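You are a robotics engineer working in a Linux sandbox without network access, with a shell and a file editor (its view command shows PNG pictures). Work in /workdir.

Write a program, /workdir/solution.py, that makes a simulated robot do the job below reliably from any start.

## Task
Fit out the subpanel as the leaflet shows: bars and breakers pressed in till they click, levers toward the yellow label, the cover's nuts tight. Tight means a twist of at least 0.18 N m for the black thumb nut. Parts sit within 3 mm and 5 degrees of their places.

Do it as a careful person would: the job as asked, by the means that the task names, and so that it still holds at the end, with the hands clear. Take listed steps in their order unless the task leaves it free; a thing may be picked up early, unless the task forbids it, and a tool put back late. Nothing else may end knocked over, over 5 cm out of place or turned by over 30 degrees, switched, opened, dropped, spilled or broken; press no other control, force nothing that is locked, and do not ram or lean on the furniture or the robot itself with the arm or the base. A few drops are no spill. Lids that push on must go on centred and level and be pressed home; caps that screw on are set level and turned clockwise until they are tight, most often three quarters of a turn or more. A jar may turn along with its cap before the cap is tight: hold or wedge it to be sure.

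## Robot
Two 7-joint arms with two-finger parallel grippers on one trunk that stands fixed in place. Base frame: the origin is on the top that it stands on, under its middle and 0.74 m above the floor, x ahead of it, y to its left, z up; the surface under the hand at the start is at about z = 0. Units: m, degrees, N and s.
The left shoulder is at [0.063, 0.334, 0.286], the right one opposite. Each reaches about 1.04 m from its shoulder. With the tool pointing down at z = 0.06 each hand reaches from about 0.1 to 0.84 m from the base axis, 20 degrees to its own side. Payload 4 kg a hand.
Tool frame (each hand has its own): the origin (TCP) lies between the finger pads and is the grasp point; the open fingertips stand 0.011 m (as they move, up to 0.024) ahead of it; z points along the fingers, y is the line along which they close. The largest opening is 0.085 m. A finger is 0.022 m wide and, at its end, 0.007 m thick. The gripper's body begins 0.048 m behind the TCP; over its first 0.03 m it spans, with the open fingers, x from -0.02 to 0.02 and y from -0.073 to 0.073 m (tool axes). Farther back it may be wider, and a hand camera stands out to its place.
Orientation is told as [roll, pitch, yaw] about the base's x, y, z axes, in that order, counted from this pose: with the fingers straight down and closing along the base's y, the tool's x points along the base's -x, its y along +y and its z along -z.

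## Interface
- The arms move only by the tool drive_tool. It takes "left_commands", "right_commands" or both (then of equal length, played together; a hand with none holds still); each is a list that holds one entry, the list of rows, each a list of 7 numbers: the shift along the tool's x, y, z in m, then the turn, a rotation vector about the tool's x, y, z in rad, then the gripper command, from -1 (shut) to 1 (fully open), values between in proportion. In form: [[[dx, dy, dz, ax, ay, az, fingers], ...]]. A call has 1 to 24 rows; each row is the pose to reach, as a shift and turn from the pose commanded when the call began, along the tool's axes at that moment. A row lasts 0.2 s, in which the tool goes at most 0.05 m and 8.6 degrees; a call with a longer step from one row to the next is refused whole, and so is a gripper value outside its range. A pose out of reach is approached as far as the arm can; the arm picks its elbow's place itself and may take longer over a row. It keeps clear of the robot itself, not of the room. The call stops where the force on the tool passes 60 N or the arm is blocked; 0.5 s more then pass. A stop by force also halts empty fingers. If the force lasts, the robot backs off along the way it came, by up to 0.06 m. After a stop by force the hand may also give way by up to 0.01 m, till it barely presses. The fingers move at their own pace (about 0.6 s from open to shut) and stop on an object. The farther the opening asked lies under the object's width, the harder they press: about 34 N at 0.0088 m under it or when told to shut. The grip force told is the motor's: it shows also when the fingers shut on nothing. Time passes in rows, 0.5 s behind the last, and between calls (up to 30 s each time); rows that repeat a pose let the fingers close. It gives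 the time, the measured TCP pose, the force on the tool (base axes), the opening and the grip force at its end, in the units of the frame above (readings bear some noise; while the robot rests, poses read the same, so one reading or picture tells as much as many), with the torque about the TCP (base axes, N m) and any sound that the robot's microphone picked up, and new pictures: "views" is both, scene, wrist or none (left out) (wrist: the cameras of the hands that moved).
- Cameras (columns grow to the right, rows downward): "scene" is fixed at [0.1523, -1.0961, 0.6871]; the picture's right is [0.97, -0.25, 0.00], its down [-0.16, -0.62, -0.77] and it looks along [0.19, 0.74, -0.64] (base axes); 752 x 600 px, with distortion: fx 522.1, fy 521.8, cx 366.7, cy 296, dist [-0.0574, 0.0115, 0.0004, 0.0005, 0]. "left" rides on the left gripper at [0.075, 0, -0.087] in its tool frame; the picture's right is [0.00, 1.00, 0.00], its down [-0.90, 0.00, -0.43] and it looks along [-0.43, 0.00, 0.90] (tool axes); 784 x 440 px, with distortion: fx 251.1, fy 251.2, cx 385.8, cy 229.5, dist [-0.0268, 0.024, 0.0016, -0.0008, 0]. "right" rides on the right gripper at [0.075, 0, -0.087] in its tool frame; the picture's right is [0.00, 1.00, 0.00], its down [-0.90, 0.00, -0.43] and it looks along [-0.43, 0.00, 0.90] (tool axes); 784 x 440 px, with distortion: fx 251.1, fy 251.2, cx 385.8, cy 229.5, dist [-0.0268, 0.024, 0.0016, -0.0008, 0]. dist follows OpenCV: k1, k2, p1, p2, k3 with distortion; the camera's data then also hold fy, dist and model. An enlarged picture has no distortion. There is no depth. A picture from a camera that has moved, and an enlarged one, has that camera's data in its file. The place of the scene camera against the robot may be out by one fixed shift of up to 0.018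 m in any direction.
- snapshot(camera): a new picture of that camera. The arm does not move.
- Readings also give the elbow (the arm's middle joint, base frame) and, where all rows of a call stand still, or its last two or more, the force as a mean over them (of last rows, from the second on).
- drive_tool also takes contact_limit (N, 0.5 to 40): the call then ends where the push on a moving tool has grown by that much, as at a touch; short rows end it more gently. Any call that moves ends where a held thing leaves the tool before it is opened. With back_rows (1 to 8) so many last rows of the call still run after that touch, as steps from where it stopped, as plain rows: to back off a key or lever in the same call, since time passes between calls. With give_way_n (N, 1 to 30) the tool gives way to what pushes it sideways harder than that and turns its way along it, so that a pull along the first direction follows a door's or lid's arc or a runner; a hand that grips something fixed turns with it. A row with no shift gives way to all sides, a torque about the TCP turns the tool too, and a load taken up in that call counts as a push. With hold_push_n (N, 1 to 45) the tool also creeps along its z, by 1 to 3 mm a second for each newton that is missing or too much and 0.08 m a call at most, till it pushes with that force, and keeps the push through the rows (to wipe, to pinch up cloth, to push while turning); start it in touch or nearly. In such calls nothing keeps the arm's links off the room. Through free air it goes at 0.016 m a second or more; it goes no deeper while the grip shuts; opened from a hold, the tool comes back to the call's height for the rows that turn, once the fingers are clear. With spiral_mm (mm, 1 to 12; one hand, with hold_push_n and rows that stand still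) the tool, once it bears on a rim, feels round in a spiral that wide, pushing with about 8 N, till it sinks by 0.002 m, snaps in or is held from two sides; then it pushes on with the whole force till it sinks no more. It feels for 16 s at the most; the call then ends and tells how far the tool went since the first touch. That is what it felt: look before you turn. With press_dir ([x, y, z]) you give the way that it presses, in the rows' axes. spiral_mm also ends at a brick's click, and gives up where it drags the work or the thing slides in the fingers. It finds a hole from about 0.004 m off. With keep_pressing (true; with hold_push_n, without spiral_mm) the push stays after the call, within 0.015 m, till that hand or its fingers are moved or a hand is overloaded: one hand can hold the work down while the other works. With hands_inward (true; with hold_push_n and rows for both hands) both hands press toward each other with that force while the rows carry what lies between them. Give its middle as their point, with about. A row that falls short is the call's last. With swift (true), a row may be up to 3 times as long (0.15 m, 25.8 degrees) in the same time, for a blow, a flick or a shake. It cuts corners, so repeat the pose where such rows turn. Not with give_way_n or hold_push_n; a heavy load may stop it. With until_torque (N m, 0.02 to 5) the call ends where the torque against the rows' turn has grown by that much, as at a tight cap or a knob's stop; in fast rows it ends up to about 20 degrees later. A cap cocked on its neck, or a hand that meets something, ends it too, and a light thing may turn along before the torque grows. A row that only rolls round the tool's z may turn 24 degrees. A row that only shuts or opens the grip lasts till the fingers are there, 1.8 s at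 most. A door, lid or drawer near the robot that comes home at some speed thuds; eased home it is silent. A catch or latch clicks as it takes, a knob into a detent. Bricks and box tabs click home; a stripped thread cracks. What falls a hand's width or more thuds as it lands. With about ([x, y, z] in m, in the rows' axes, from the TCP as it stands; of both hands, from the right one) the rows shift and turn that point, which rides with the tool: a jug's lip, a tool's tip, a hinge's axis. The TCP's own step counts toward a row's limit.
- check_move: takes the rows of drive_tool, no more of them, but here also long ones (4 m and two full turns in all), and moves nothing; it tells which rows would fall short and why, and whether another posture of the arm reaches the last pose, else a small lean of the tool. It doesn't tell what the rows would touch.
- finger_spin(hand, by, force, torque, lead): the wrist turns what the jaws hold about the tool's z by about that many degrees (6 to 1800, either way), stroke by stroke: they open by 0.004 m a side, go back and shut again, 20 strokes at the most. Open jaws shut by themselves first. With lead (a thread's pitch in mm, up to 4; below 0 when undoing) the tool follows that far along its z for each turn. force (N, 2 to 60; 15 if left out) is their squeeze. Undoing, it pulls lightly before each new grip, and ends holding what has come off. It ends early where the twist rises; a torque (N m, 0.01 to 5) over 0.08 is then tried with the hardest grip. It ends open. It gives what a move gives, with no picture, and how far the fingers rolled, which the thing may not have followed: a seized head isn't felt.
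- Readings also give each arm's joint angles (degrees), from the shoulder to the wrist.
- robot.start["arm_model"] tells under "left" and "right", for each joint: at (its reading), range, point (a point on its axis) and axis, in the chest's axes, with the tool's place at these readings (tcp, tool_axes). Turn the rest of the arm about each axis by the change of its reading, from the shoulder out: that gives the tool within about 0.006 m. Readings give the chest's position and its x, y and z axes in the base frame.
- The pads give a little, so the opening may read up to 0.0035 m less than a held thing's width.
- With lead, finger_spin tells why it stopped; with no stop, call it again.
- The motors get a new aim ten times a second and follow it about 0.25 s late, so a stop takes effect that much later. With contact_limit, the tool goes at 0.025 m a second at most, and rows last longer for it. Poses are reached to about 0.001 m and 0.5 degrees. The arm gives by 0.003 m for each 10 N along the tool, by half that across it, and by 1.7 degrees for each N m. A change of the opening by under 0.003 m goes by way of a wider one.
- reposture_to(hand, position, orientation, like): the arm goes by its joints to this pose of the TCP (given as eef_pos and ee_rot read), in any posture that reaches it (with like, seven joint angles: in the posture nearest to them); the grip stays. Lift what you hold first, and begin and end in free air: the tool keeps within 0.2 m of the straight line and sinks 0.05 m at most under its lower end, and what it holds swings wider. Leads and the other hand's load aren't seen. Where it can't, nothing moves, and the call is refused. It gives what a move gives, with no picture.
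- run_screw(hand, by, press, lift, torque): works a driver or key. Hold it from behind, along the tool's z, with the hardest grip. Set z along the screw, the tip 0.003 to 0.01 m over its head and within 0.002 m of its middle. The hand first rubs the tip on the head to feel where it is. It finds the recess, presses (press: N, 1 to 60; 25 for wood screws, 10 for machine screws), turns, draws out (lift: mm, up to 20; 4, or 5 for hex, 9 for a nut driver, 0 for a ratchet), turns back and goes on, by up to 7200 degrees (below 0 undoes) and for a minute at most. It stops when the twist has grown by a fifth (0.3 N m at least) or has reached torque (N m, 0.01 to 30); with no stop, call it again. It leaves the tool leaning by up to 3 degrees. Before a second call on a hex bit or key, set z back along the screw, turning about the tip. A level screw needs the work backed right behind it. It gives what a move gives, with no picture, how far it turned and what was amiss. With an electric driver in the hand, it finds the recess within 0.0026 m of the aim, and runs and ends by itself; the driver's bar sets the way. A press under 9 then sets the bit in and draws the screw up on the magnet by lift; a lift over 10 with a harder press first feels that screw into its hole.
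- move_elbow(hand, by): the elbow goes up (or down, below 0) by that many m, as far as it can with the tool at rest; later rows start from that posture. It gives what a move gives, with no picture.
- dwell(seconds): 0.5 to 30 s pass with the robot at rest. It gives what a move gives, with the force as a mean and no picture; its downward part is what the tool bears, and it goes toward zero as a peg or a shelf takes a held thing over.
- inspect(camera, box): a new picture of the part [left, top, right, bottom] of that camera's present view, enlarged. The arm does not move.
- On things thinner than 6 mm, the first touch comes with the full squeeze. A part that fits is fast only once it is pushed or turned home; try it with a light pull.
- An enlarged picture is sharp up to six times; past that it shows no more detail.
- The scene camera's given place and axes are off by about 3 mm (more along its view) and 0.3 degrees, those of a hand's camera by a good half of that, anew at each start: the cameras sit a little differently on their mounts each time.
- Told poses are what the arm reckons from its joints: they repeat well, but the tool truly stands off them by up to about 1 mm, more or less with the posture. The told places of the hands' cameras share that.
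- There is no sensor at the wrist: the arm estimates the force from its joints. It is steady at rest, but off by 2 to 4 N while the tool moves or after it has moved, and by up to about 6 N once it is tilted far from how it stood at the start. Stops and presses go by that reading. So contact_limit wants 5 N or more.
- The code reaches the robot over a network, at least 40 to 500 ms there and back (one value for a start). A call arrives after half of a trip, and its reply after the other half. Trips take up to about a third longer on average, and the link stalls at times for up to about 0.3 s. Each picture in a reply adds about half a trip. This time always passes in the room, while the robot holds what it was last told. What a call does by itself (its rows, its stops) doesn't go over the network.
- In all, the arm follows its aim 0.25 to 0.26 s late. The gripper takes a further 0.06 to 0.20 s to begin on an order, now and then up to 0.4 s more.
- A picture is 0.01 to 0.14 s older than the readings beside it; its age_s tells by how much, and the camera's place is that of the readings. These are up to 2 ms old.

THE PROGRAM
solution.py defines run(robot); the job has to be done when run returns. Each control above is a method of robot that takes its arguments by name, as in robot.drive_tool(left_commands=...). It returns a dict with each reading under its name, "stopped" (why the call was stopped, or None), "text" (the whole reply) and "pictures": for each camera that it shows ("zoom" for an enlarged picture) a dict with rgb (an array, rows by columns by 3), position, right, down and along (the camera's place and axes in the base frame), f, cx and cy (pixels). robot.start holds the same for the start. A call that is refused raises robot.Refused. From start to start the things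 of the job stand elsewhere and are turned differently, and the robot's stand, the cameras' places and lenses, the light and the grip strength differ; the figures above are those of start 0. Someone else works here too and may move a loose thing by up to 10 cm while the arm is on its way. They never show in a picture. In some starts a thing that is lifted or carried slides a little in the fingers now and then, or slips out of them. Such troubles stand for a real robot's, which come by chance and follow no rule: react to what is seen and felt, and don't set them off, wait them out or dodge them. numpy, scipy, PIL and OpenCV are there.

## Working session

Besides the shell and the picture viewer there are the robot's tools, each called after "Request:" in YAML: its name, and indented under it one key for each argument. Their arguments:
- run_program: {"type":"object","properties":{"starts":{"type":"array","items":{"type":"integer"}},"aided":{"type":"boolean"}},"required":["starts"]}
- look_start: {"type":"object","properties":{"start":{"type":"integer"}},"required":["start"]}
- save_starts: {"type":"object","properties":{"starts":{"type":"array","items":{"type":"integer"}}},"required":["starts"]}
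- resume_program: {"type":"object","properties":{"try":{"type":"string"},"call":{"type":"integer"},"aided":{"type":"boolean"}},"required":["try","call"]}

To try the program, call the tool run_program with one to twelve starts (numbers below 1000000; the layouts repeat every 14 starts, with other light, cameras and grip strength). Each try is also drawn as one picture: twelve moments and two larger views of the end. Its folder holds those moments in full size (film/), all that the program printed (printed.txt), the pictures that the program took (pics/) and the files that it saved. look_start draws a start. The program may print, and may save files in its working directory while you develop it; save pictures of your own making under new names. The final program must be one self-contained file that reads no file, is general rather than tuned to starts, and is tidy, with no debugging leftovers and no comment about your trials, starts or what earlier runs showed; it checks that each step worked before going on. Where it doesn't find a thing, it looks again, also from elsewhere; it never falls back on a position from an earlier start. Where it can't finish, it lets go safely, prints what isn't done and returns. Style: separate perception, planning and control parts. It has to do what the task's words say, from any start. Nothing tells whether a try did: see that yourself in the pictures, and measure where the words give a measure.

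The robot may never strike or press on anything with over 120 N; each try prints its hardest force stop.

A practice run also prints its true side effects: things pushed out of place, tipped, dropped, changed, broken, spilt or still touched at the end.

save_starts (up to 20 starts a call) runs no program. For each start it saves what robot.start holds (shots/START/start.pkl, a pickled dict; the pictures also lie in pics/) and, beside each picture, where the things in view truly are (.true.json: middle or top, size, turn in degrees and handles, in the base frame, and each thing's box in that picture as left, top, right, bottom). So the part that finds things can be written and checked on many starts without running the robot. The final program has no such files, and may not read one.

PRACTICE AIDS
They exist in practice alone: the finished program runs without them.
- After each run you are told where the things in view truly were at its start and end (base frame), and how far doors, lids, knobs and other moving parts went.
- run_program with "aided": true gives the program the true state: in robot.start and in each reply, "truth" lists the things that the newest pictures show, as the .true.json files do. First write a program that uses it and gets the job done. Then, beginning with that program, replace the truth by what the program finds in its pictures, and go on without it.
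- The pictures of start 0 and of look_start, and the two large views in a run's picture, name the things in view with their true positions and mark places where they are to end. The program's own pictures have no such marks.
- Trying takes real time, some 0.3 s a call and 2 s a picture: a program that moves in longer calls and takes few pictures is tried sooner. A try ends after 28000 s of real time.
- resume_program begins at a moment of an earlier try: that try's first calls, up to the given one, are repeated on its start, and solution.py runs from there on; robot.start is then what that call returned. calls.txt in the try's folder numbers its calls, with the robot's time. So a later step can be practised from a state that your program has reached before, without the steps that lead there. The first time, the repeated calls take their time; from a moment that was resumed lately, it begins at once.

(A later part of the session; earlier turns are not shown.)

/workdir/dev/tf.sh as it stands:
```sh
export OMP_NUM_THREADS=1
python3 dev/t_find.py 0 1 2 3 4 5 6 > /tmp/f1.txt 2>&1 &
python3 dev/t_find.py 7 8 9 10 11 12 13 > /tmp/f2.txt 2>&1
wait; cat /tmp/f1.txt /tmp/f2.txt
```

```bash
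cd /workdir; cat src/70_job.py
```

```text
# ======================================================================================================================
# Control: the job
# ======================================================================================================================

class Fitter:
    """Works through the leaflet's steps with one arm at a time, while the other waits out of the way."""

    ATTEMPTS, SEARCHES = 20, 3
    HOVER = 4 * MM
    TIGHTENING_TORQUE = 0.25
    # Where to try next, when a part does not go into its seat: x and y in millimetres, and degrees.
    FEELERS = [standing(x * MM, y * MM, 0, yaw) for x, y, yaw in (
        (0, 0, 0), (0, 0, 0), (0.9, 0, 0), (-0.9, 0, 0), (0, 0.9, 0), (0, -0.9, 0), (0, 0, 0.35), (0, 0, -0.35),
        (1.8, 0, 0), (-1.8, 0, 0), (0, 1.8, 0), (0, -1.8, 0))]

    def __init__(self, robot):
        self.link, self.table = Link(robot), Table()
        self.arms = [Arm(self.link, 'left'), Arm(self.link, 'right')]
        self.planner = Planner(self.table, self.arms)
        self.steps = list(STEPS)
        self.arm, self.held, self.hold, self.taken = self.arms[0], None, None, None
        self.last_seen, self.searches, self.label_known, self.placed = [], 0, False, None

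    # Moving about

    @property
    def load(self):
        return self.held and (self.held.shape, self.hold.pose)

    def go(self, arm, joints):
        if np.abs(joints - arm.joints).max() < 0.02:
            return
        for posture in self.planner.route(arm, joints, self.load):
            arrived = arm.reposture(posture)
            self.check_grip()
            if not arrived:
                raise Trouble(f'the {arm.side} arm was stopped: {arm.stopped}')

    def take_over(self, arm):
        """Clear the other arm away, so that this one can work."""
        other = self.planner.other(arm)
        if not self.planner.is_parked(other):
            self.go(other, self.planner.parking[other])
        self.arm = arm

    def prepare(self, arm):
        self.take_over(arm)
        if not arm.calibrated:
            self.study_housing()

    def rise(self):
        top = raised(self.arm.aim, self.arm.width, self.load)
        if distance(top, self.arm.aim) > 3 * MM:
            self.arm.move(top, step=0.02, rest=1)
        self.check_grip()

    def go_and_open(self, arm, joints):
        self.go(arm, joints)
        arm.set_fingers(FULL_OPENING)

    # Finding the things

    def missing(self):
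        needed = collections.Counter(kind for kind, _ in self.steps)
        return list((needed - collections.Counter(part.kind for part in self.table.parts)).elements())

    def survey(self):
        """Look over the whole table with both hands, until the housing is found."""
        outer_first = sorted(self.arms, key=lambda arm: -abs(arm.pose[1, 3]))
        for x, aside in ((0.33, 0.0), (0.3, -0.08), (0.36, 0.06)):
            def station(arm, y):
                return arm.chain.solve(pointing_down(x, arm.outward * (y + aside), 0.34, -90 * arm.outward))

            for arm in outer_first[::-1]:
                self.go(arm, station(arm, 0.6))
            pictures = []
            for self.arm in outer_first:
                for y in (0.6, 0.35, 0.09):
                    self.go_and_open(self.arm, station(self.arm, y))
                    pictures.append(self.arm.look_around(0.65))
                if self.arm is outer_first[0]:
                    self.go(self.arm, self.planner.parking[self.arm])
            housing = find_housing(pictures)
            if housing.score > 0.45:
                self.table.housing, self.table.span = Thing(HOUSING, housing.pose), find_span(pictures)
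                leaflet = find_leaflet(pictures, [(HOUSING, housing.pose)])
                if leaflet.score > 0.3:
                    self.table.leaflet = Thing(LEAFLET, leaflet.pose)
                self.take_stock(pictures)
                self.table.room = find_room(pictures, self.table)
                return
        raise Trouble('the housing was not found')

    def forget(self, part):
        self.last_seen.insert(0, part.middle)
        self.table.parts.remove(part)

    def take_stock(self, pictures):
        """Drop the parts that are no longer where they were, and find those that are missing."""
        for part in list(self.table.parts):
            others = self.table.bodies([part])
            views = [p for p in pictures if in_plain_view(p, part.middle, others) and unit(p.eye - part.middle)[2] > 0.8]
            if views and part.kind is not COVER and max(seen_again(p, part, others).score for p in views) < 0.35:
                self.forget(part)
        self.table.parts += find_parts(pictures, self.missing(), self.table)

    def look_at(self, place, earlier):
        """Take stock in a new picture of a place, from another side than the earlier views. Returns a list of none or one picture."""
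        if not (view := self.planner.search_view(place, earlier[-2:])):
            return []
        earlier.append(view)
        self.take_over(view.arm)
        self.go_and_open(view.arm, view.joints)
        pictures = [view.arm.look_around(0.7)]
        self.take_stock(pictures)
        return pictures

    def search_near(self, kind, place):
        """Look for a part around a place from three sides, unless it shows plainly before that."""
        known, views, pictures, doubtful = list(self.table.parts), [], [], []
        for _ in range(3):
            pictures += self.look_at(place, views)
            doubtful += [part for part in self.table.parts if part.kind is kind and part not in known and part.score < 0.75]
            self.table.parts = [part for part in self.table.parts if part not in doubtful]
            if kind not in self.missing():
                return
        fallen = pictures and find_fallen(pictures, kind, place, self.table.bodies())
        self.table.parts += sorted(filter(None, [fallen, *doubtful]), key=lambda part: part.score + 0.05 * (not part.askew))[-1:]

    def search(self, kind):
        """Look for a missing part where something was last seen, and then all over the table."""
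        start, views = self.last_seen[0] if self.last_seen else self.arm.pose[:3, 3], []
        for place in self.last_seen[:2]:
            if kind in self.missing():
                self.search_near(kind, place)
        grid = [np.array([x, y, 0]) for x in (0.2, 0.42) for y in np.linspace(self.table.span[0] + 0.13, self.table.span[1] - 0.13, 6)]
        for place in sorted(grid, key=lambda place: np.linalg.norm(place - start)):
            if kind in self.missing():
                self.look_at(place, views)
        if not self.missing():
            self.last_seen.clear()

    def study_housing(self):
        """From three sides: find the camera's true place on the working hand, and the wall that bears the label."""
        arm, housing = self.arm, self.table.housing
        pictures = []
        for view in self.planner.housing_views(arm):
            self.go_and_open(arm, view.joints)
            pictures.append(arm.look(housing.corners))
        fit = calibrate(pictures, housing, self.table.bodies([housing]))
        if fit.score < 0.6:
            arm.camera_fix[:] = 0
            self.find_housing_again(pictures)
            raise Trouble('the housing is not where it was')
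        housing.pose = fit.pose
        if not self.label_known:
            evidence = label_evidence(pictures, housing.pose)
            if abs(evidence) < 0.2:
                raise Trouble('the yellow label was not seen')
            housing.pose, self.label_known = housing.pose @ turn('z', 0 if evidence > 0 else 180), True
        arm.calibrated = True

    def find_housing_again(self, pictures):
        housing = self.table.housing
        fit = find_housing(pictures, housing.shape)
        if fit.score > 0.5:
            housing.pose = fit.pose @ turn('z', 0 if yaw_gap(yaw_of(fit.pose), yaw_of(housing.pose)) < 90 else 180)

    # Taking a part

    def check_grip(self):
        if self.held and self.arm.width < self.hold.width - 5 * MM:
            self.last_seen.insert(0, (self.arm.pose @ self.hold.pose)[:3, 3])
            self.held = None
            raise Trouble('it slipped out of the fingers')

    def watch(self, part, refit):
        """Take a picture of a loose part and bring its pose up to date. Returns the picture, or None if the part has been moved."""
        picture, expected = self.arm.look(part.corners, 0.012), part.pose
        found = refit(picture, part, self.table.bodies([part]))
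        if found.score < LEAST_SCORE:
            self.forget(part)
            self.rise()
            self.arm.set_fingers(FULL_OPENING)
            self.take_stock([self.arm.look_around(0.85)])
            raise Trouble('it is not where it was')
        part.pose = part.kind.nearest_alike(found.pose, expected)
        return picture if distance(part.pose, expected) < STAYING else None

    def pick(self, part, hold):
        arm = self.arm

        def access(greatest_change):
            found = self.planner.access(arm, part.pose, hold, part, SLACKS, LEEWAY)
            if not found or np.abs(found.joints - arm.joints).max() > greatest_change:
                raise Trouble('it lies otherwise than it seemed')
            return found

        self.go_and_open(arm, access(np.inf).joints)
        picture = self.watch(part, refit_resting) or self.watch(part, refit_resting)
        if not picture:
            raise Trouble('it has been moved')
        grasp, opening = part.pose @ inverse(hold.pose), access(0.6).opening
        arm.opening = opening
        self.planner.failed_grasps.append(grasp)
        arm.move(raised(short_of(grasp), opening, (part.shape, hold.pose)), step=0.02, rest=1)
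        if not arm.move(short_of(grasp), step=5 * MM, rest=1, contact_limit=8):
            raise Trouble('the hand met something on its way down')
        if not self.watch(part, functools.partial(refit_closer, picture)):
            raise Trouble('it has been moved')
        grasp = part.pose @ inverse(hold.pose)
        arm.settle(short_of(grasp))
        if not arm.move(grasp, step=3 * MM, rest=1, contact_limit=7) and arm.pose[2, 3] > grasp[2, 3] + 2.5 * MM:
            raise Trouble('the fingers met something')
        in_hand = inverse(arm.pose) @ part.pose
        arm.set_fingers(0)
        if not -3.5 * MM < arm.width - hold.width < 2 * MM:
            arm.set_fingers(opening)
            self.rise()
            self.forget(part)
            raise Trouble('the fingers did not close on it as they should')
        self.planner.failed_grasps.pop()
        self.table.parts.remove(part)
        self.taken = frame((in_hand[0, 3], hold.pose[1, 3], in_hand[2, 3]), hold.pose[:3, :3])
        self.held, self.hold = part, hold._replace(pose=self.taken)
        self.rise()

    # Putting it down

    def tool_for(self, pose):
        return pose @ inverse(self.hold.pose)

    def carry_over(self, pose):
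        access = self.planner.access(self.arm, pose, self.hold, self.held, leeway=LEEWAY)
        if not access:
            raise Trouble('the hand cannot get down with it there')
        self.go(self.arm, access.joints)
        self.arm.follow([self.arm.aim])

    def let_go(self):
        part, part.pose = self.held, self.arm.pose @ self.hold.pose
        self.held = None
        self.arm.set_fingers(self.hold.width + RELEASE)
        return part

    def set_down(self, place):
        self.carry_over(place)
        held = self.arm.pose @ self.hold.pose
        picture = self.arm.look(carry(held, self.held.shape.corners), 0.015)
        fit = refit_held(picture, self.held.shape, self.taken, self.hold.pose, self.table.bodies())
        if fit.score > 0.45 and self.planner.access(self.arm, place, self.hold._replace(pose=fit.pose), self.held, leeway=LEEWAY):
            self.hold = self.hold._replace(pose=fit.pose)
        self.arm.move(raised(self.tool_for(place), self.hold.width, self.load), step=0.02)
        if self.arm.move(shift(z=0.008) @ self.tool_for(place), step=5 * MM, contact_limit=7):
            self.arm.lower(0.016, 6)
        self.check_grip()
        if (self.arm.pose @ self.hold.pose)[2, 3] > place[2, 3] + 8 * MM:
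            self.table.room[np.linalg.norm(self.table.room[:, :2] - place[:2, 3], axis=1) < 0.08, 2] = 0
            raise Trouble('something is in the way where it should be laid down')
        part = self.let_go()
        part.pose, part.askew = place, False
        self.table.parts.append(part)
        self.rise()

    def sight(self, seat):
        """See in one picture how the part sits in the fingers and where the housing stands."""
        housing, part = self.table.housing, self.held
        self.check_grip()
        point = carry(housing.pose, seat[:3, 3])
        around = point + 0.06 * np.array([(1, 0, 0), (-1, 0, 0), (0, 1, 0), (0, -1, 0)])
        picture = self.arm.look([*carry(self.arm.pose @ self.hold.pose, part.shape.corners), *around], 0.004)
        held = refit_held(picture, part.shape, self.taken, self.hold.pose, self.table.bodies())
        if held.score < 0.4:
            raise Trouble('it does not sit in the fingers as it should')
        self.hold = self.hold._replace(pose=held.pose)
        fit = refit_housing(picture, housing, [*self.table.bodies([housing]), (part.shape, picture.tool @ held.pose)], point)
        if fit.score < 0.45:
            self.arm.calibrated = False
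            raise Trouble('the housing is not where it was')
        housing.pose = fit.pose

    def press(self, seat):
        """Push the part down into its seat. Returns whether it is home."""
        kind = self.held.kind
        self.link.clicked = False
        for force in (8, 16, 24):
            def height():
                return (inverse(self.table.housing.pose @ seat) @ self.arm.pose @ self.hold.pose)[2, 3] - kind.thread

            self.arm.lower(max(height(), 0) + 0.004 + force * 0.4 * MM, force)
            self.check_grip()
            if self.link.clicked if kind.clicks else height() < 3.5 * MM and force > 8:
                return True
            if height() > 3.5 * MM and force > 8:
                break
        return False

    def install(self, seat):
        arm, housing, kind = self.arm, self.table.housing, self.held.kind

        def over_seat(offset):
            return self.tool_for(housing.pose @ shift(z=kind.lead_in + self.HOVER) @ offset)

        self.carry_over(housing.pose @ seat)
        self.sight(seat)
        if not self.planner.access(arm, housing.pose @ seat, self.hold, self.held, leeway=LEEWAY):
            raise Trouble('it has slid too far in the fingers')
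        beside = over_seat(shift(x=kind.aside) @ seat)
        arm.settle(raised(beside, self.hold.width, self.load))
        arm.move(beside, step=5 * MM, rest=1, contact_limit=8)
        for number, feeler in enumerate(self.FEELERS):
            if number < 2:
                self.sight(seat)
            arm.settle(over_seat(seat @ feeler))
            if self.press(seat):
                self.let_go()
                return
            arm.move(over_seat(seat @ feeler), step=0.01, rest=1)
        raise Trouble('it does not go into its seat')

    def look_at_seat(self, kind, seat):
        housing = self.table.housing
        corners = carry(housing.pose @ seat, kind.shape.corners)
        picture = self.arm.look(corners, 0.03)
        fit = refit_housing(picture, housing, [*self.table.bodies([housing]), (kind.shape, housing.pose @ seat)], corners.mean(0))
        housing.pose = fit.pose if fit.score > 0.45 else housing.pose
        return refit_seated(picture, kind, housing.pose @ seat, self.table.bodies())

    def seen_in_seat(self, kind, seat):
        """From above, with the hand clear: the pose, in its seat's frame, of the part that has been placed there."""
        self.rise()
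        point = carry(self.table.housing.pose, seat[:3, 3])
        fit = self.look_at_seat(kind, seat)
        if fit.score < 0.3 and (view := self.planner.second_view(self.arm, point)):
            self.go(self.arm, view.joints)
            fit = self.look_at_seat(kind, seat)
        if fit.score < 0.3:
            self.last_seen.insert(0, point)
            self.placed = None
            raise Trouble('it has not stayed in its seat')
        return inverse(self.table.housing.pose @ seat) @ fit.pose

    def run_down(self, seat, strokes, offset):
        """Turn a nut that stands so far from its seat, stroke by stroke, until it holds against the hardest grip."""
        arm, hold, height = self.arm, strokes.hold, max(0.0, offset[2])
        angles = strokes.first - np.linspace(0, strokes.arc, 1 + math.ceil(strokes.arc / (8 if hold.lean else 23)))

        def arc():
            return [self.table.housing.pose @ seat @ standing(*offset[:2], height, yaw) @ inverse(hold.pose) for yaw in angles]

        arm.opening = hold.width + SLACKS[0]
        arm.settle(raised(arc()[0], arm.opening))
        if not arm.move(arc()[0], step=5 * MM, rest=1, contact_limit=8):
            raise Trouble('the hand met something on its way down')
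        sliding = 0
        for _ in range(math.ceil((height / THREAD_PITCH + 4) * 360 / strokes.arc)):
            stages = min(len(angles) - 1, 4) if height < 1.5 * MM else 1
            sliding = sliding + 1 if arm.stroke(arc()[1:], hold.width - 9 * MM, stages) else 0
            height = max(0.0, height - strokes.arc / 360 * THREAD_PITCH)
            arm.opening = hold.width + RELEASE
            arm.follow([arm.aim, *arc()[::-1]])
            if sliding > 1:
                return
        raise Trouble('it does not tighten on its stud')

    def tighten(self, seat):
        """Run down the nut that has been set on its stud, try its twist where the hand stands upright, and see that it is down."""
        self.rise()
        strokes = self.planner.strokes(seat)
        if not strokes:
            raise Trouble('there is no room to turn it')
        self.prepare(strokes.arm)
        self.go(strokes.arm, strokes.joints)
        offset = self.seen_in_seat(NUT, seat)[:3, 3]
        self.go(strokes.arm, strokes.joints)
        self.run_down(seat, strokes, offset)
        if not strokes.hold.lean and not self.arm.meets_torque(self.TIGHTENING_TORQUE, min(strokes.arc, 60)):
            raise Trouble('it is not tight yet')
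        if self.seen_in_seat(NUT, seat)[2, 3] > max(4.5 * MM, offset[2] - NUT.thread / 2):
            raise Trouble('it is not down yet')

    # The steps

    def regain_order(self, seat):
        """After a setback: get the hand up, and lay down what it holds."""
        self.check_grip()
        self.rise()
        if self.held:
            place = self.planner.laying_aside(self.arm, self.held, self.hold, seat)
            self.set_down(self.held.pose if place is None else place)

    def fetch(self, kind, seat):
        """Bring a part one trip nearer to its seat, or into it."""
        if kind in self.missing() and self.searches < self.SEARCHES:
            self.search(kind)
            self.searches += kind in self.missing()
        transfer = self.planner.transfer(kind, seat)
        if transfer and not transfer.arm.calibrated:
            self.prepare(transfer.arm)
            transfer = self.planner.transfer(kind, seat)
        if not transfer:
            for part in [part for part in self.table.parts if part.kind is kind]:
                self.forget(part)
            raise Trouble('none is in sight and within reach')
        self.prepare(transfer.arm)
        self.pick(transfer.part, transfer.hold)
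        if transfer.seat is None:
            self.set_down(transfer.place)
        else:
            self.install(transfer.seat)
            self.placed = transfer.seat

    def advance(self, kind, seat):
        """Take a step as far as one trip goes. Returns whether the part is fitted now."""
        self.regain_order(seat)
        if self.placed is None:
            self.fetch(kind, seat)
        if self.placed is None:
            return False
        if kind.thread:
            self.tighten(seat)
        elif np.linalg.norm((offset := self.seen_in_seat(kind, self.placed))[:3, 3]) > 3 * MM and not kind.clicks:
            self.table.parts.append(Thing(kind.shape, self.table.housing.pose @ self.placed @ offset, kind, askew=True))
            self.placed = None
            raise Trouble('it is not home in its seat')
        self.placed = None
        return True

    def do_step(self):
        kind, offset = self.steps[0][0], np.array(self.steps[0][1]) * MM
        self.planner.failed_grasps.clear()
        self.searches = 0
        for _ in range(self.ATTEMPTS):
            try:
                if self.advance(kind, frame(offset)):
                    self.table.housing.shape = self.table.housing.shape.joined(kind.shape, offset)
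                    self.steps.pop(0)
                    return
            except Trouble as trouble:
                print(f'{kind.name}: {trouble}')
        raise Trouble(f'the {kind.name} could not be fitted')

    def withdraw(self):
        """Lay down whatever is held, and take both hands clear."""
        try:
            self.regain_order(np.eye(4))
        except Trouble:
            if self.held:
                self.arm.lower(TRAVEL_HEIGHT + 0.05, 6)
                self.let_go()
                self.rise()
        with contextlib.suppress(Trouble):
            self.take_over(self.planner.other(self.arm))


def run(robot):
    fitter = Fitter(robot)
    try:
        fitter.survey()
        while fitter.steps:
            fitter.do_step()
        print('The subpanel is fitted out.')
    except Trouble as trouble:
        print(f'Stopped, as {trouble}. Not done: {", ".join(kind.name for kind, _ in fitter.steps)}.')
    fitter.withdraw()
```

```bash
cd /workdir; (bash dev/tf.sh > /tmp/tf_out.txt 2>&1 &) ; cat src/32_fallen.py src/35_track.py; cat dev/x15.py dev/rec.py
```

```text
# ======================================================================================================================
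# Perception: a part that has fallen onto other things and may lie at any slant
# ======================================================================================================================

# The colours by which such a part is sought, each with the other materials that can pass for it.
LOOKALIKES = {'black': (), 'red': (), 'green': (), 'blue': (), 'yellow': ('brass', 'copper'), 'white': ('pale', 'rim', 'plate'),
              'brass': ('table', 'board', 'copper', 'yellow')}
SOUGHT_AS = {'pale': 'white', 'plate': 'black'}
ASKEW_SPREAD = spreads(4, 4, 4, 6, 6, 6)


class Surprises:
    """A map for each colour: 1 where it shows and the known things do not explain it, 0 where they do, -1 where it does not show."""

    def __init__(self, picture, known):
        self.picture, size = picture, tuple(picture.size.tolist())
        pixels = np.stack(np.meshgrid(*(np.arange(0.5, n, 2) for n in size)), -1)
        depth, material = cast([*known, *picture.hand], picture.eye, picture.rays(pixels))
        self.depth, material = (cv2.resize(v.reshape(pixels.shape[:2]).astype(np.float32), size, interpolation=cv2.INTER_NEAREST)
                                for v in (depth, material))
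        explained = [cv2.dilate(np.isin(material, [MATERIALS.index(m) for m in (colour, *alike)]).astype(np.float32), np.ones((5, 5)))
                     for colour, alike in LOOKALIKES.items()]
        self.maps = np.stack([np.where(picture.colours[colour], 1 - mask, -1) for colour, mask in zip(LOOKALIKES, explained)])

    def at(self, points, colours, maps):
        """The maps' values where the points show; zero for those that are hidden or out of the picture."""
        pixels = self.picture.project(points)
        column, row = np.moveaxis(np.clip(pixels + 0.5, 0, self.picture.size - 1).astype(int), -1, 0)
        open_view = np.linalg.norm(points - self.picture.eye, axis=-1) < self.depth[row, column] + 3 * MM
        return maps[colours, row, column] * (open_view & self.picture.holds(pixels))

    def merits(self, skin, axes, origins):
        """For many poses of a part, the sum of the maps over the area that it would cover."""
        points, normals = origins[:, None] + skin.points @ axes.transpose(0, 2, 1), skin.normals @ axes.transpose(0, 2, 1)
        to_eye = self.picture.eye - points
        area = np.maximum((normals * to_eye).sum(2), 0) / np.linalg.norm(to_eye, axis=2) ** 3
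        return (area * self.at(points, skin.colours, self.maps)).sum(1)


Skin = collections.namedtuple('Skin', 'points normals colours')


@functools.cache
def skin_of(shape):
    """Points strewn evenly over those faces of a shape that have one of the colours sought."""
    rng, found = np.random.default_rng(0), []
    colour_of = np.array([list(LOOKALIKES).index(m) if m in LOOKALIKES else -1 for m in ('white' if m == 'pale' else m for m in MATERIALS)])
    for normal in (*np.eye(3), *-np.eye(3)):
        eye = shape.middle + 10 * normal
        rays = unit(shape.middle + rng.uniform(-1, 1, (8000, 3)) * shape.size.max() / 2 - eye)
        depth, material = shape.cast(eye, rays, normal)
        found += [(eye + ray * far, normal, colour_of[m]) for ray, far, m in zip(rays, depth, material) if colour_of[m] >= 0]
    return Skin(*map(np.array, zip(*(found[i] for i in rng.permutation(len(found))[:400]))))


def spots_of(colour, surprises, around):
    """The few points near a place where the views agree most on an unexplained patch of the colour."""
    steps = np.arange(-0.22, 0.22, 0.005)
    points = np.stack(np.meshgrid(around[0] + steps, around[1] + steps, np.arange(0.01, 0.13, 0.005)), -1).reshape(-1, 3)
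    votes = sum(s.at(points, 0, cv2.GaussianBlur(s.maps[colour], (0, 0), s.picture.focal[0] * 0.02)[None]) for s in surprises)
    for _ in range(4):
        best = points[votes.argmax()]
        if votes.max() > 0:
            yield best
        votes[np.linalg.norm(points - best, axis=1) < 0.04] = 0


def poses_by_colour(surprises, kind, poses, count):
    """Let each of the poses climb, by ever smaller random steps, to where the colours fit best. Returns the best few."""
    skin, rng, middle, rows = skin_of(kind.shape), np.random.default_rng(0), kind.shape.middle, np.arange(len(poses))
    axes, centres = np.array([pose[:3, :3] for pose in poses]), np.array([carry(pose, middle) for pose in poses])
    for size in np.geomspace(1, 0.08, 24):
        steps = rng.normal(size=(len(poses), 12, 6)) * size * np.repeat([0.009, min(0.3, 0.015 / kind.shape.radius)], 3)
        steps[:, 0] = 0
        tried = Rotation.from_rotvec(steps[..., 3:].reshape(-1, 3)).as_matrix() @ np.repeat(axes, 12, 0)
        moved = (centres[:, None] + steps[..., :3]).reshape(-1, 3)
        merits = sum(s.merits(skin, tried, moved - tried @ middle) for s in surprises)
        best = 12 * rows + merits.reshape(-1, 12).argmax(1)
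        axes, centres = tried[best], moved[best]
    return [frame(centres[i] - axes[i] @ middle, axes[i]) for i in np.argsort(-merits[best])[:count]]


def fit_askew(pictures, kind, guess, others):
    """A part near the guess, free to shift and turn in every way."""
    step = min(4, math.degrees(0.002 / kind.shape.radius))
    grid = twists(x=(4, 2), y=(4, 2), z=(4, 2), rx=(2 * step, step), ry=(2 * step, step), rz=(2 * step, step))
    fit = refine(pictures, kind.shape, vote(pictures, kind.shape, guess, grid, others).pose, ASKEW_SPREAD, others)
    scores = [judged(picture, kind, fit, others).score for picture in pictures]
    return Thing(kind.shape, fit.pose, kind, float(np.mean(sorted(scores)[-2:])), askew=True)


def askew_at(surprises, kind, spot, others):
    """The best fit of a part that shows its telling colour at this point."""
    skin = skin_of(kind.shape)
    patches = itertools.cycle(skin.points[skin.colours == list(LOOKALIKES).index(SOUGHT_AS.get(kind.mark, kind.mark))])
    poses = [turn('z', yaw) @ rest for rest in kind.rests for yaw in range(0, 360, 6 * len(kind.rests))]
    poses = poses_by_colour(surprises, kind, [shift(*(spot - carry(pose, next(patches)))) @ pose for pose in poses], 6)
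    return max((fit_askew([s.picture for s in surprises], kind, pose, others) for pose in poses), key=lambda thing: thing.score)


def find_fallen(pictures, kind, around, known):
    """The likeliest fit of a part in pictures of a place from several sides, or None."""
    surprises = [Surprises(picture, known) for picture in pictures]
    spots = spots_of(list(LOOKALIKES).index(SOUGHT_AS.get(kind.mark, kind.mark)), surprises, around)
    found = (askew_at(surprises, kind, spot, known) for spot in spots)
    return max((part for part in found if part.score > LEAST_SCORE), key=lambda part: part.score, default=None)


# ======================================================================================================================
# Perception: following things closely
# ======================================================================================================================

# A part that is seen within this distance of where it was expected has not been moved.
STAYING = 8 * MM


def calibrate(pictures, housing, others):
    """Fit the housing and the camera's place on its hand together, from pictures taken with the hand turned about.

    Each picture alone shows the housing off by the camera's own error, which turns with the hand: that gives a first guess.
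    """
    pictures[0].fix[:] = 0
    fits = [settle_on([picture], housing.shape, [housing.pose], others, reach=14, turn_reach=3) for picture in pictures]
    equations = np.vstack([fit.score ** 2 * np.c_[np.eye(3, 2), -picture.told[:3, :3], fit.pose[:3, 3] - TABLE_LEVEL * UP]
                           for fit, picture in zip(fits, pictures)] + [0.1 * np.eye(3, 6, 2)])
    x, y, *pictures[0].fix[:3] = np.linalg.lstsq(equations[:, :5], equations[:, 5], rcond=None)[0]
    guess = standing(x, y, TABLE_LEVEL, yaw_of(max(fits, key=lambda fit: fit.score).pose))
    return refine(pictures, housing.shape, guess, spreads(5, 5, 0.01, 0.01, 0.01, 3), others,
                  reaches=(3, 2, 1, 0.7, 0.6), camera_spread=spreads(2, 2, 3, 0.3, 0.3, 0.3))


def refit_housing(picture, housing, others, point):
    """The housing as it stands now, most exact at the given point."""
    def from_guess(pose):
        return refine([picture], housing.shape, pose, spreads(2, 2, 0.7, 0.1, 0.1, 0.7), others, frame(point))

    fit = from_guess(housing.pose)
    if fit.score < 0.7:
        wide = from_guess(vote([picture], housing.shape, housing.pose, twists(x=(12, 1.5), y=(12, 1.5), rz=(4, 0.5)), others).pose)
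        fit = wide if wide.score > fit.score + 0.12 else fit
    return fit


def refit_resting(picture, part, others):
    """A loose part from close by. Where it is not clear how it lies, the other ways are tried too."""
    if part.askew:
        found = fit_askew([picture], part.kind, part.pose, others)
        rival = askew_at([Surprises(picture, others)], part.kind, carry(found.pose, part.kind.patches.mean(0)), others)
        return rival if rival.score > found.score + 0.06 else found
    kind, found, rivals = part.kind, seen_again(picture, part, others), []
    if found.score < 0.85:
        rivals.append(judged(picture, kind, settle_on([picture], kind.shape, [found.pose], others, reach=28), others))
    if kind is not COVER and (found.score < 0.6 or kind is NUT):
        rivals.append(part_on_ray(picture, kind, picture.project(carry(found.pose, kind.patches.mean(0))), kind.rests, others))
    return along_bar(picture, max([found, *rivals], key=lambda thing: thing.score + 0.04 * (thing is found)), others)


def refit_closer(earlier, picture, part, others):
    """A loose part from just above. If it has stayed where the earlier picture showed it, both pictures count."""
    found = along_bar(picture, seen_again(picture, part, others), others)
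    if distance(found.pose, part.pose) > STAYING:
        return found
    spread = ASKEW_SPREAD if part.askew else spreads(3, 3, 3, 0.1, 0.1, 3)
    return judged(picture, part.kind, refine([earlier, picture], part.shape, found.pose, spread, others), others)


def refit_seated(picture, kind, seated, others):
    """A part that should be at this pose in the housing. A nut may still be anywhere on its stud."""
    if not kind.thread:
        return refine([picture], kind.shape, seated, spreads(1, 1, 1, 1, 1, 1), others)
    guess = vote([picture], kind.shape, seated @ shift(z=3 * MM), twists(x=(5, 1), y=(5, 1), z=(6, 3)), others)
    return refine([picture], kind.shape, guess.pose, spreads(2, 2, 4, 0.1, 0.1, 0.1), others)


def refit_held(picture, shape, taken, latest, others):
    """A part's pose in the tool's frame, given how it was taken and how it was last seen.

    It can slide between the pads, though hardly upward, and turn about the line along which they close.
    Of two fits that are about as good, the one that needs the smaller slide is believed.
    """
    tool = picture.tool

    def merit(fit):
        slide = inverse(tool) @ fit.pose @ inverse(taken)
        size = math.hypot(np.linalg.norm(slide[[0, 2], 3]) / MM, math.degrees(rotation_vector(slide[:3, :3])[1]) / 2)
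        return fit.score - 0.012 * size - 0.03 * max(0, -slide[2, 3] / MM - 1)

    kept = [refine([picture], shape, tool @ hold, spreads(0.7, 0.7, 0.4, 0.5, 0.8, 0.8), others, tool) for hold in (taken, latest)]
    guesses = [vote([picture], shape, tool @ shift(z=sunk * MM) @ taken, twists(x=(7, 0.5), ry=(12, 1)), others, tool)
               for sunk in np.arange(0, 15, 2.5)]
    slid = [refine([picture], shape, guess.pose, spreads(1, 0.7, 1, 0.5, 2, 1), others, tool, (1.5, 1, 0.7, 0.6)) for guess in guesses]
    fit = max(kept + slid, key=lambda fit: merit(fit) + 0.03 * any(fit is other for other in kept))
    return Fit(inverse(tool) @ fit.pose, fit.score)

_step0 = Fitter.do_step
def _step(self):
    if len(STEPS) - len(self.steps) >= 2: raise Trouble('enough for now')
    _step0(self)
Fitter.do_step = _step
Fitter.ATTEMPTS = 9
_dropped = set()
_install0 = Fitter.install
def _install(self, seat):
    if self.held.kind not in _dropped:
        _dropped.add(self.held.kind)
        arm = self.arm
        pose = arm.aim @ self.hold.pose
        arm.move(shift(z=-0.03) @ pose @ turn('x', 22) @ inverse(self.hold.pose), step=0.02, rest=1)
        arm.set_fingers(0.04); arm.set_fingers(0); self.rise()
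    _install0(self, seat)
Fitter.install = _install


import pickle, time
_n = [0]
_calls = [0]
_link = [None]
def fmt(P):
    return '[%.1f %.1f %.1f | %s]' % (*(P[:3, 3] * 1000), ' '.join('%.1f' % v for v in Rotation.from_matrix(P[:3, :3]).as_euler('xyz', degrees=True)))
def log(*a):
    print('%4.0f c%d' % (_link[0].readings['time_s'] if _link[0] else 0, _calls[0]), *a, flush=True)
_pic0 = Arm.picture
def _picture(self, corner, size):
    p = _pic0(self, corner, size)
    _n[0] += 1
    p.number = _n[0]
    with open('p%03d.pkl' % _n[0], 'wb') as f:
        pickle.dump(dict(jpg=cv2.imencode('.webp', p.rgb[..., ::-1], [cv2.IMWRITE_WEBP_QUALITY, 96])[1], position=p.told[:3, 3], right=p.told[:3, 0], down=p.told[:3, 1], along=p.told[:3, 2], f=p.focal[0], cx=p.centre[0], cy=p.centre[1], fix=p.fix.copy(), tool=p.tool, width=self.width, side=self.side, time=self.link.readings['time_s'], state=_state()), f)
    return p
Arm.picture = _picture
_fitter = [None]
KINDS = dict(RED=RED, YELLOW=YELLOW, BLUE=BLUE, DOUBLE=DOUBLE, GROUND_BAR=GROUND_BAR, NEUTRAL_BAR=NEUTRAL_BAR, GROMMET=GROMMET, NUT=NUT, COVER=COVER)
def _kn(k): return [n for n, v in KINDS.items() if v is k][0]
def _state():
    f = _fitter[0]; t = f.table
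    return dict(housing=t.housing and t.housing.pose.copy(), leaflet=t.leaflet.pose.copy(), parts=[(_kn(p.kind), p.pose.copy()) for p in t.parts], done=len(STEPS) - len(f.steps),
                held=f.held and (_kn(f.held.kind), f.held.pose.copy()), hold=f.hold and tuple(f.hold), span=t.span, label=f.label_known, placed=f.placed,
                fix=[(a.camera_fix.copy(), a.calibrated) for a in f.arms], arm=f.arm.side)
_init0 = Fitter.__init__
def _init(self, robot):
    _init0(self, robot); _fitter[0] = self; _link[0] = self.link
Fitter.__init__ = _init
_call0 = Link.call
def _call(self, control, **a):
    try:
        r = _call0(self, control, **a)
    except Trouble as t:
        log('    REFUSED', t, a.get('like', ''), self.readings.get(a.get('hand', '') + '_joint angles')); raise
    _calls[0] += 1
    if r.get('stopped') or r.get('heard'):
        s = a.get('hand') or ('left' if 'left_commands' in a else 'right')
        log('    ', control, a.get('contact_limit', ''), 'stopped:', str(r.get('stopped'))[:70], '| heard:', r.get('heard'), '| F', r.get(s + '_force'), 'z %.1f' % (r[s + '_eef_pos'][2] / MM), 'w %.1f' % (r[s + '_gripper_width'] / MM), r.get('fingers rolled', ''))
    return r
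Link.call = _call
def _wrap(owner, name, say):
    f0 = globals()[name] if owner is None else getattr(owner, name)
    def f(*a, **k):
        t0 = time.process_time()
        r = f0(*a, **k)
        s = say(r, *a, **k)
        if s: log(s, '(%.1fs)' % (time.process_time() - t0) if time.process_time() - t0 > 1 else '')
        return r
    if owner is None: globals()[name] = f
    else: setattr(owner, name, f)
_wrap(None, 'find_housing', lambda r, *a: 'housing %s %.2f' % (fmt(r.pose), r.score))
_wrap(None, 'find_leaflet', lambda r, *a: 'leaflet %s %.2f' % (fmt(r.pose), r.score))
_wrap(None, 'find_parts', lambda r, pics, *a: 'find p%d ' % pics[-1].number + ''.join('\n        %s %s %.2f' % (t.kind.name, fmt(t.pose), t.score) for t in r))
_wrap(None, 'calibrate', lambda r, pics, *a: 'calib p%d %s %.2f fix %s %s' % (pics[-1].number, fmt(r.pose), r.score, (pics[0].fix[:3] / MM).round(1), np.degrees(pics[0].fix[3:]).round(2)))
_wrap(None, 'label_evidence', lambda r, *a: 'label %.2f' % r)
_wrap(None, 'refit_housing', lambda r, p, h, *a: '   housing p%d %s %.2f' % (p.number, fmt(inverse(h.pose) @ r.pose), r.score))
_wrap(None, 'refit_resting', lambda r, p, part, *a: '   resting p%d %s d %s %.2f' % (p.number, fmt(r.pose), fmt(inverse(part.pose) @ r.pose), r.score))
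_wrap(None, 'refit_closer', lambda r, e, p, part, *a: '   closer p%d %s d %s %.2f' % (p.number, fmt(r.pose), fmt(inverse(part.pose) @ r.pose), r.score))
_wrap(None, 'refit_held', lambda r, p, shape, taken, hold, *a: '   held p%d %s %.2f' % (p.number, fmt(r.pose @ inverse(taken)), r.score))
_wrap(Planner, 'transfer', lambda t, self, kind, seat: '== %s %s' % (kind.name, t and (t.arm.side, fmt(t.part.pose), 'seat' if t.place is None else 'relay ' + fmt(t.place), 'hold %.0f cost %.0f' % (t.hold.cost, t.cost))))
_wrap(Fitter, 'press', lambda r, self, seat: '   press %s at %s' % (r, fmt(inverse(self.table.housing.pose @ seat) @ self.arm.pose @ self.hold.pose)))
_wrap(Fitter, 'pick', lambda r, self, part, hold: '   picked w %.1f (%.1f) off %s' % (self.arm.width / MM, hold.width / MM, fmt(self.hold.pose @ inverse(hold.pose))))
_wrap(Fitter, 'seen_in_seat', lambda r, self, *a: '   in seat p%d %s' % (_n[0], fmt(r)))
_wrap(Fitter, 'look_at_seat', lambda r, self, *a: '   seat look p%d %.2f' % (_n[0], r.score))
_wrap(Planner, 'strokes', lambda s, self, *a: 'strokes %s' % (s and (s.arm.side, s.hold.lean, s.first, s.arc, round(s.cost)),))
_wrap(Arm, 'stroke', lambda r, self, poses, sq, n: '   stroke %s %d %s F%s T%s w%.1f g%.0f' % (r, n, fmt(self.pose), self.reading('force'), self.reading('ft_torque'), self.width / MM, self.reading('finger_force')))
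_adv0 = Fitter.advance
def _advance(self, *a):
    with open('state%04d.pkl' % _calls[0], 'wb') as f: pickle.dump(dict(_state(), room=self.table.room, n=_n[0], start={k: v for k, v in self.link.robot.start.items() if k != 'pictures'}), f)
    return _adv0(self, *a)
Fitter.advance = _advance
```

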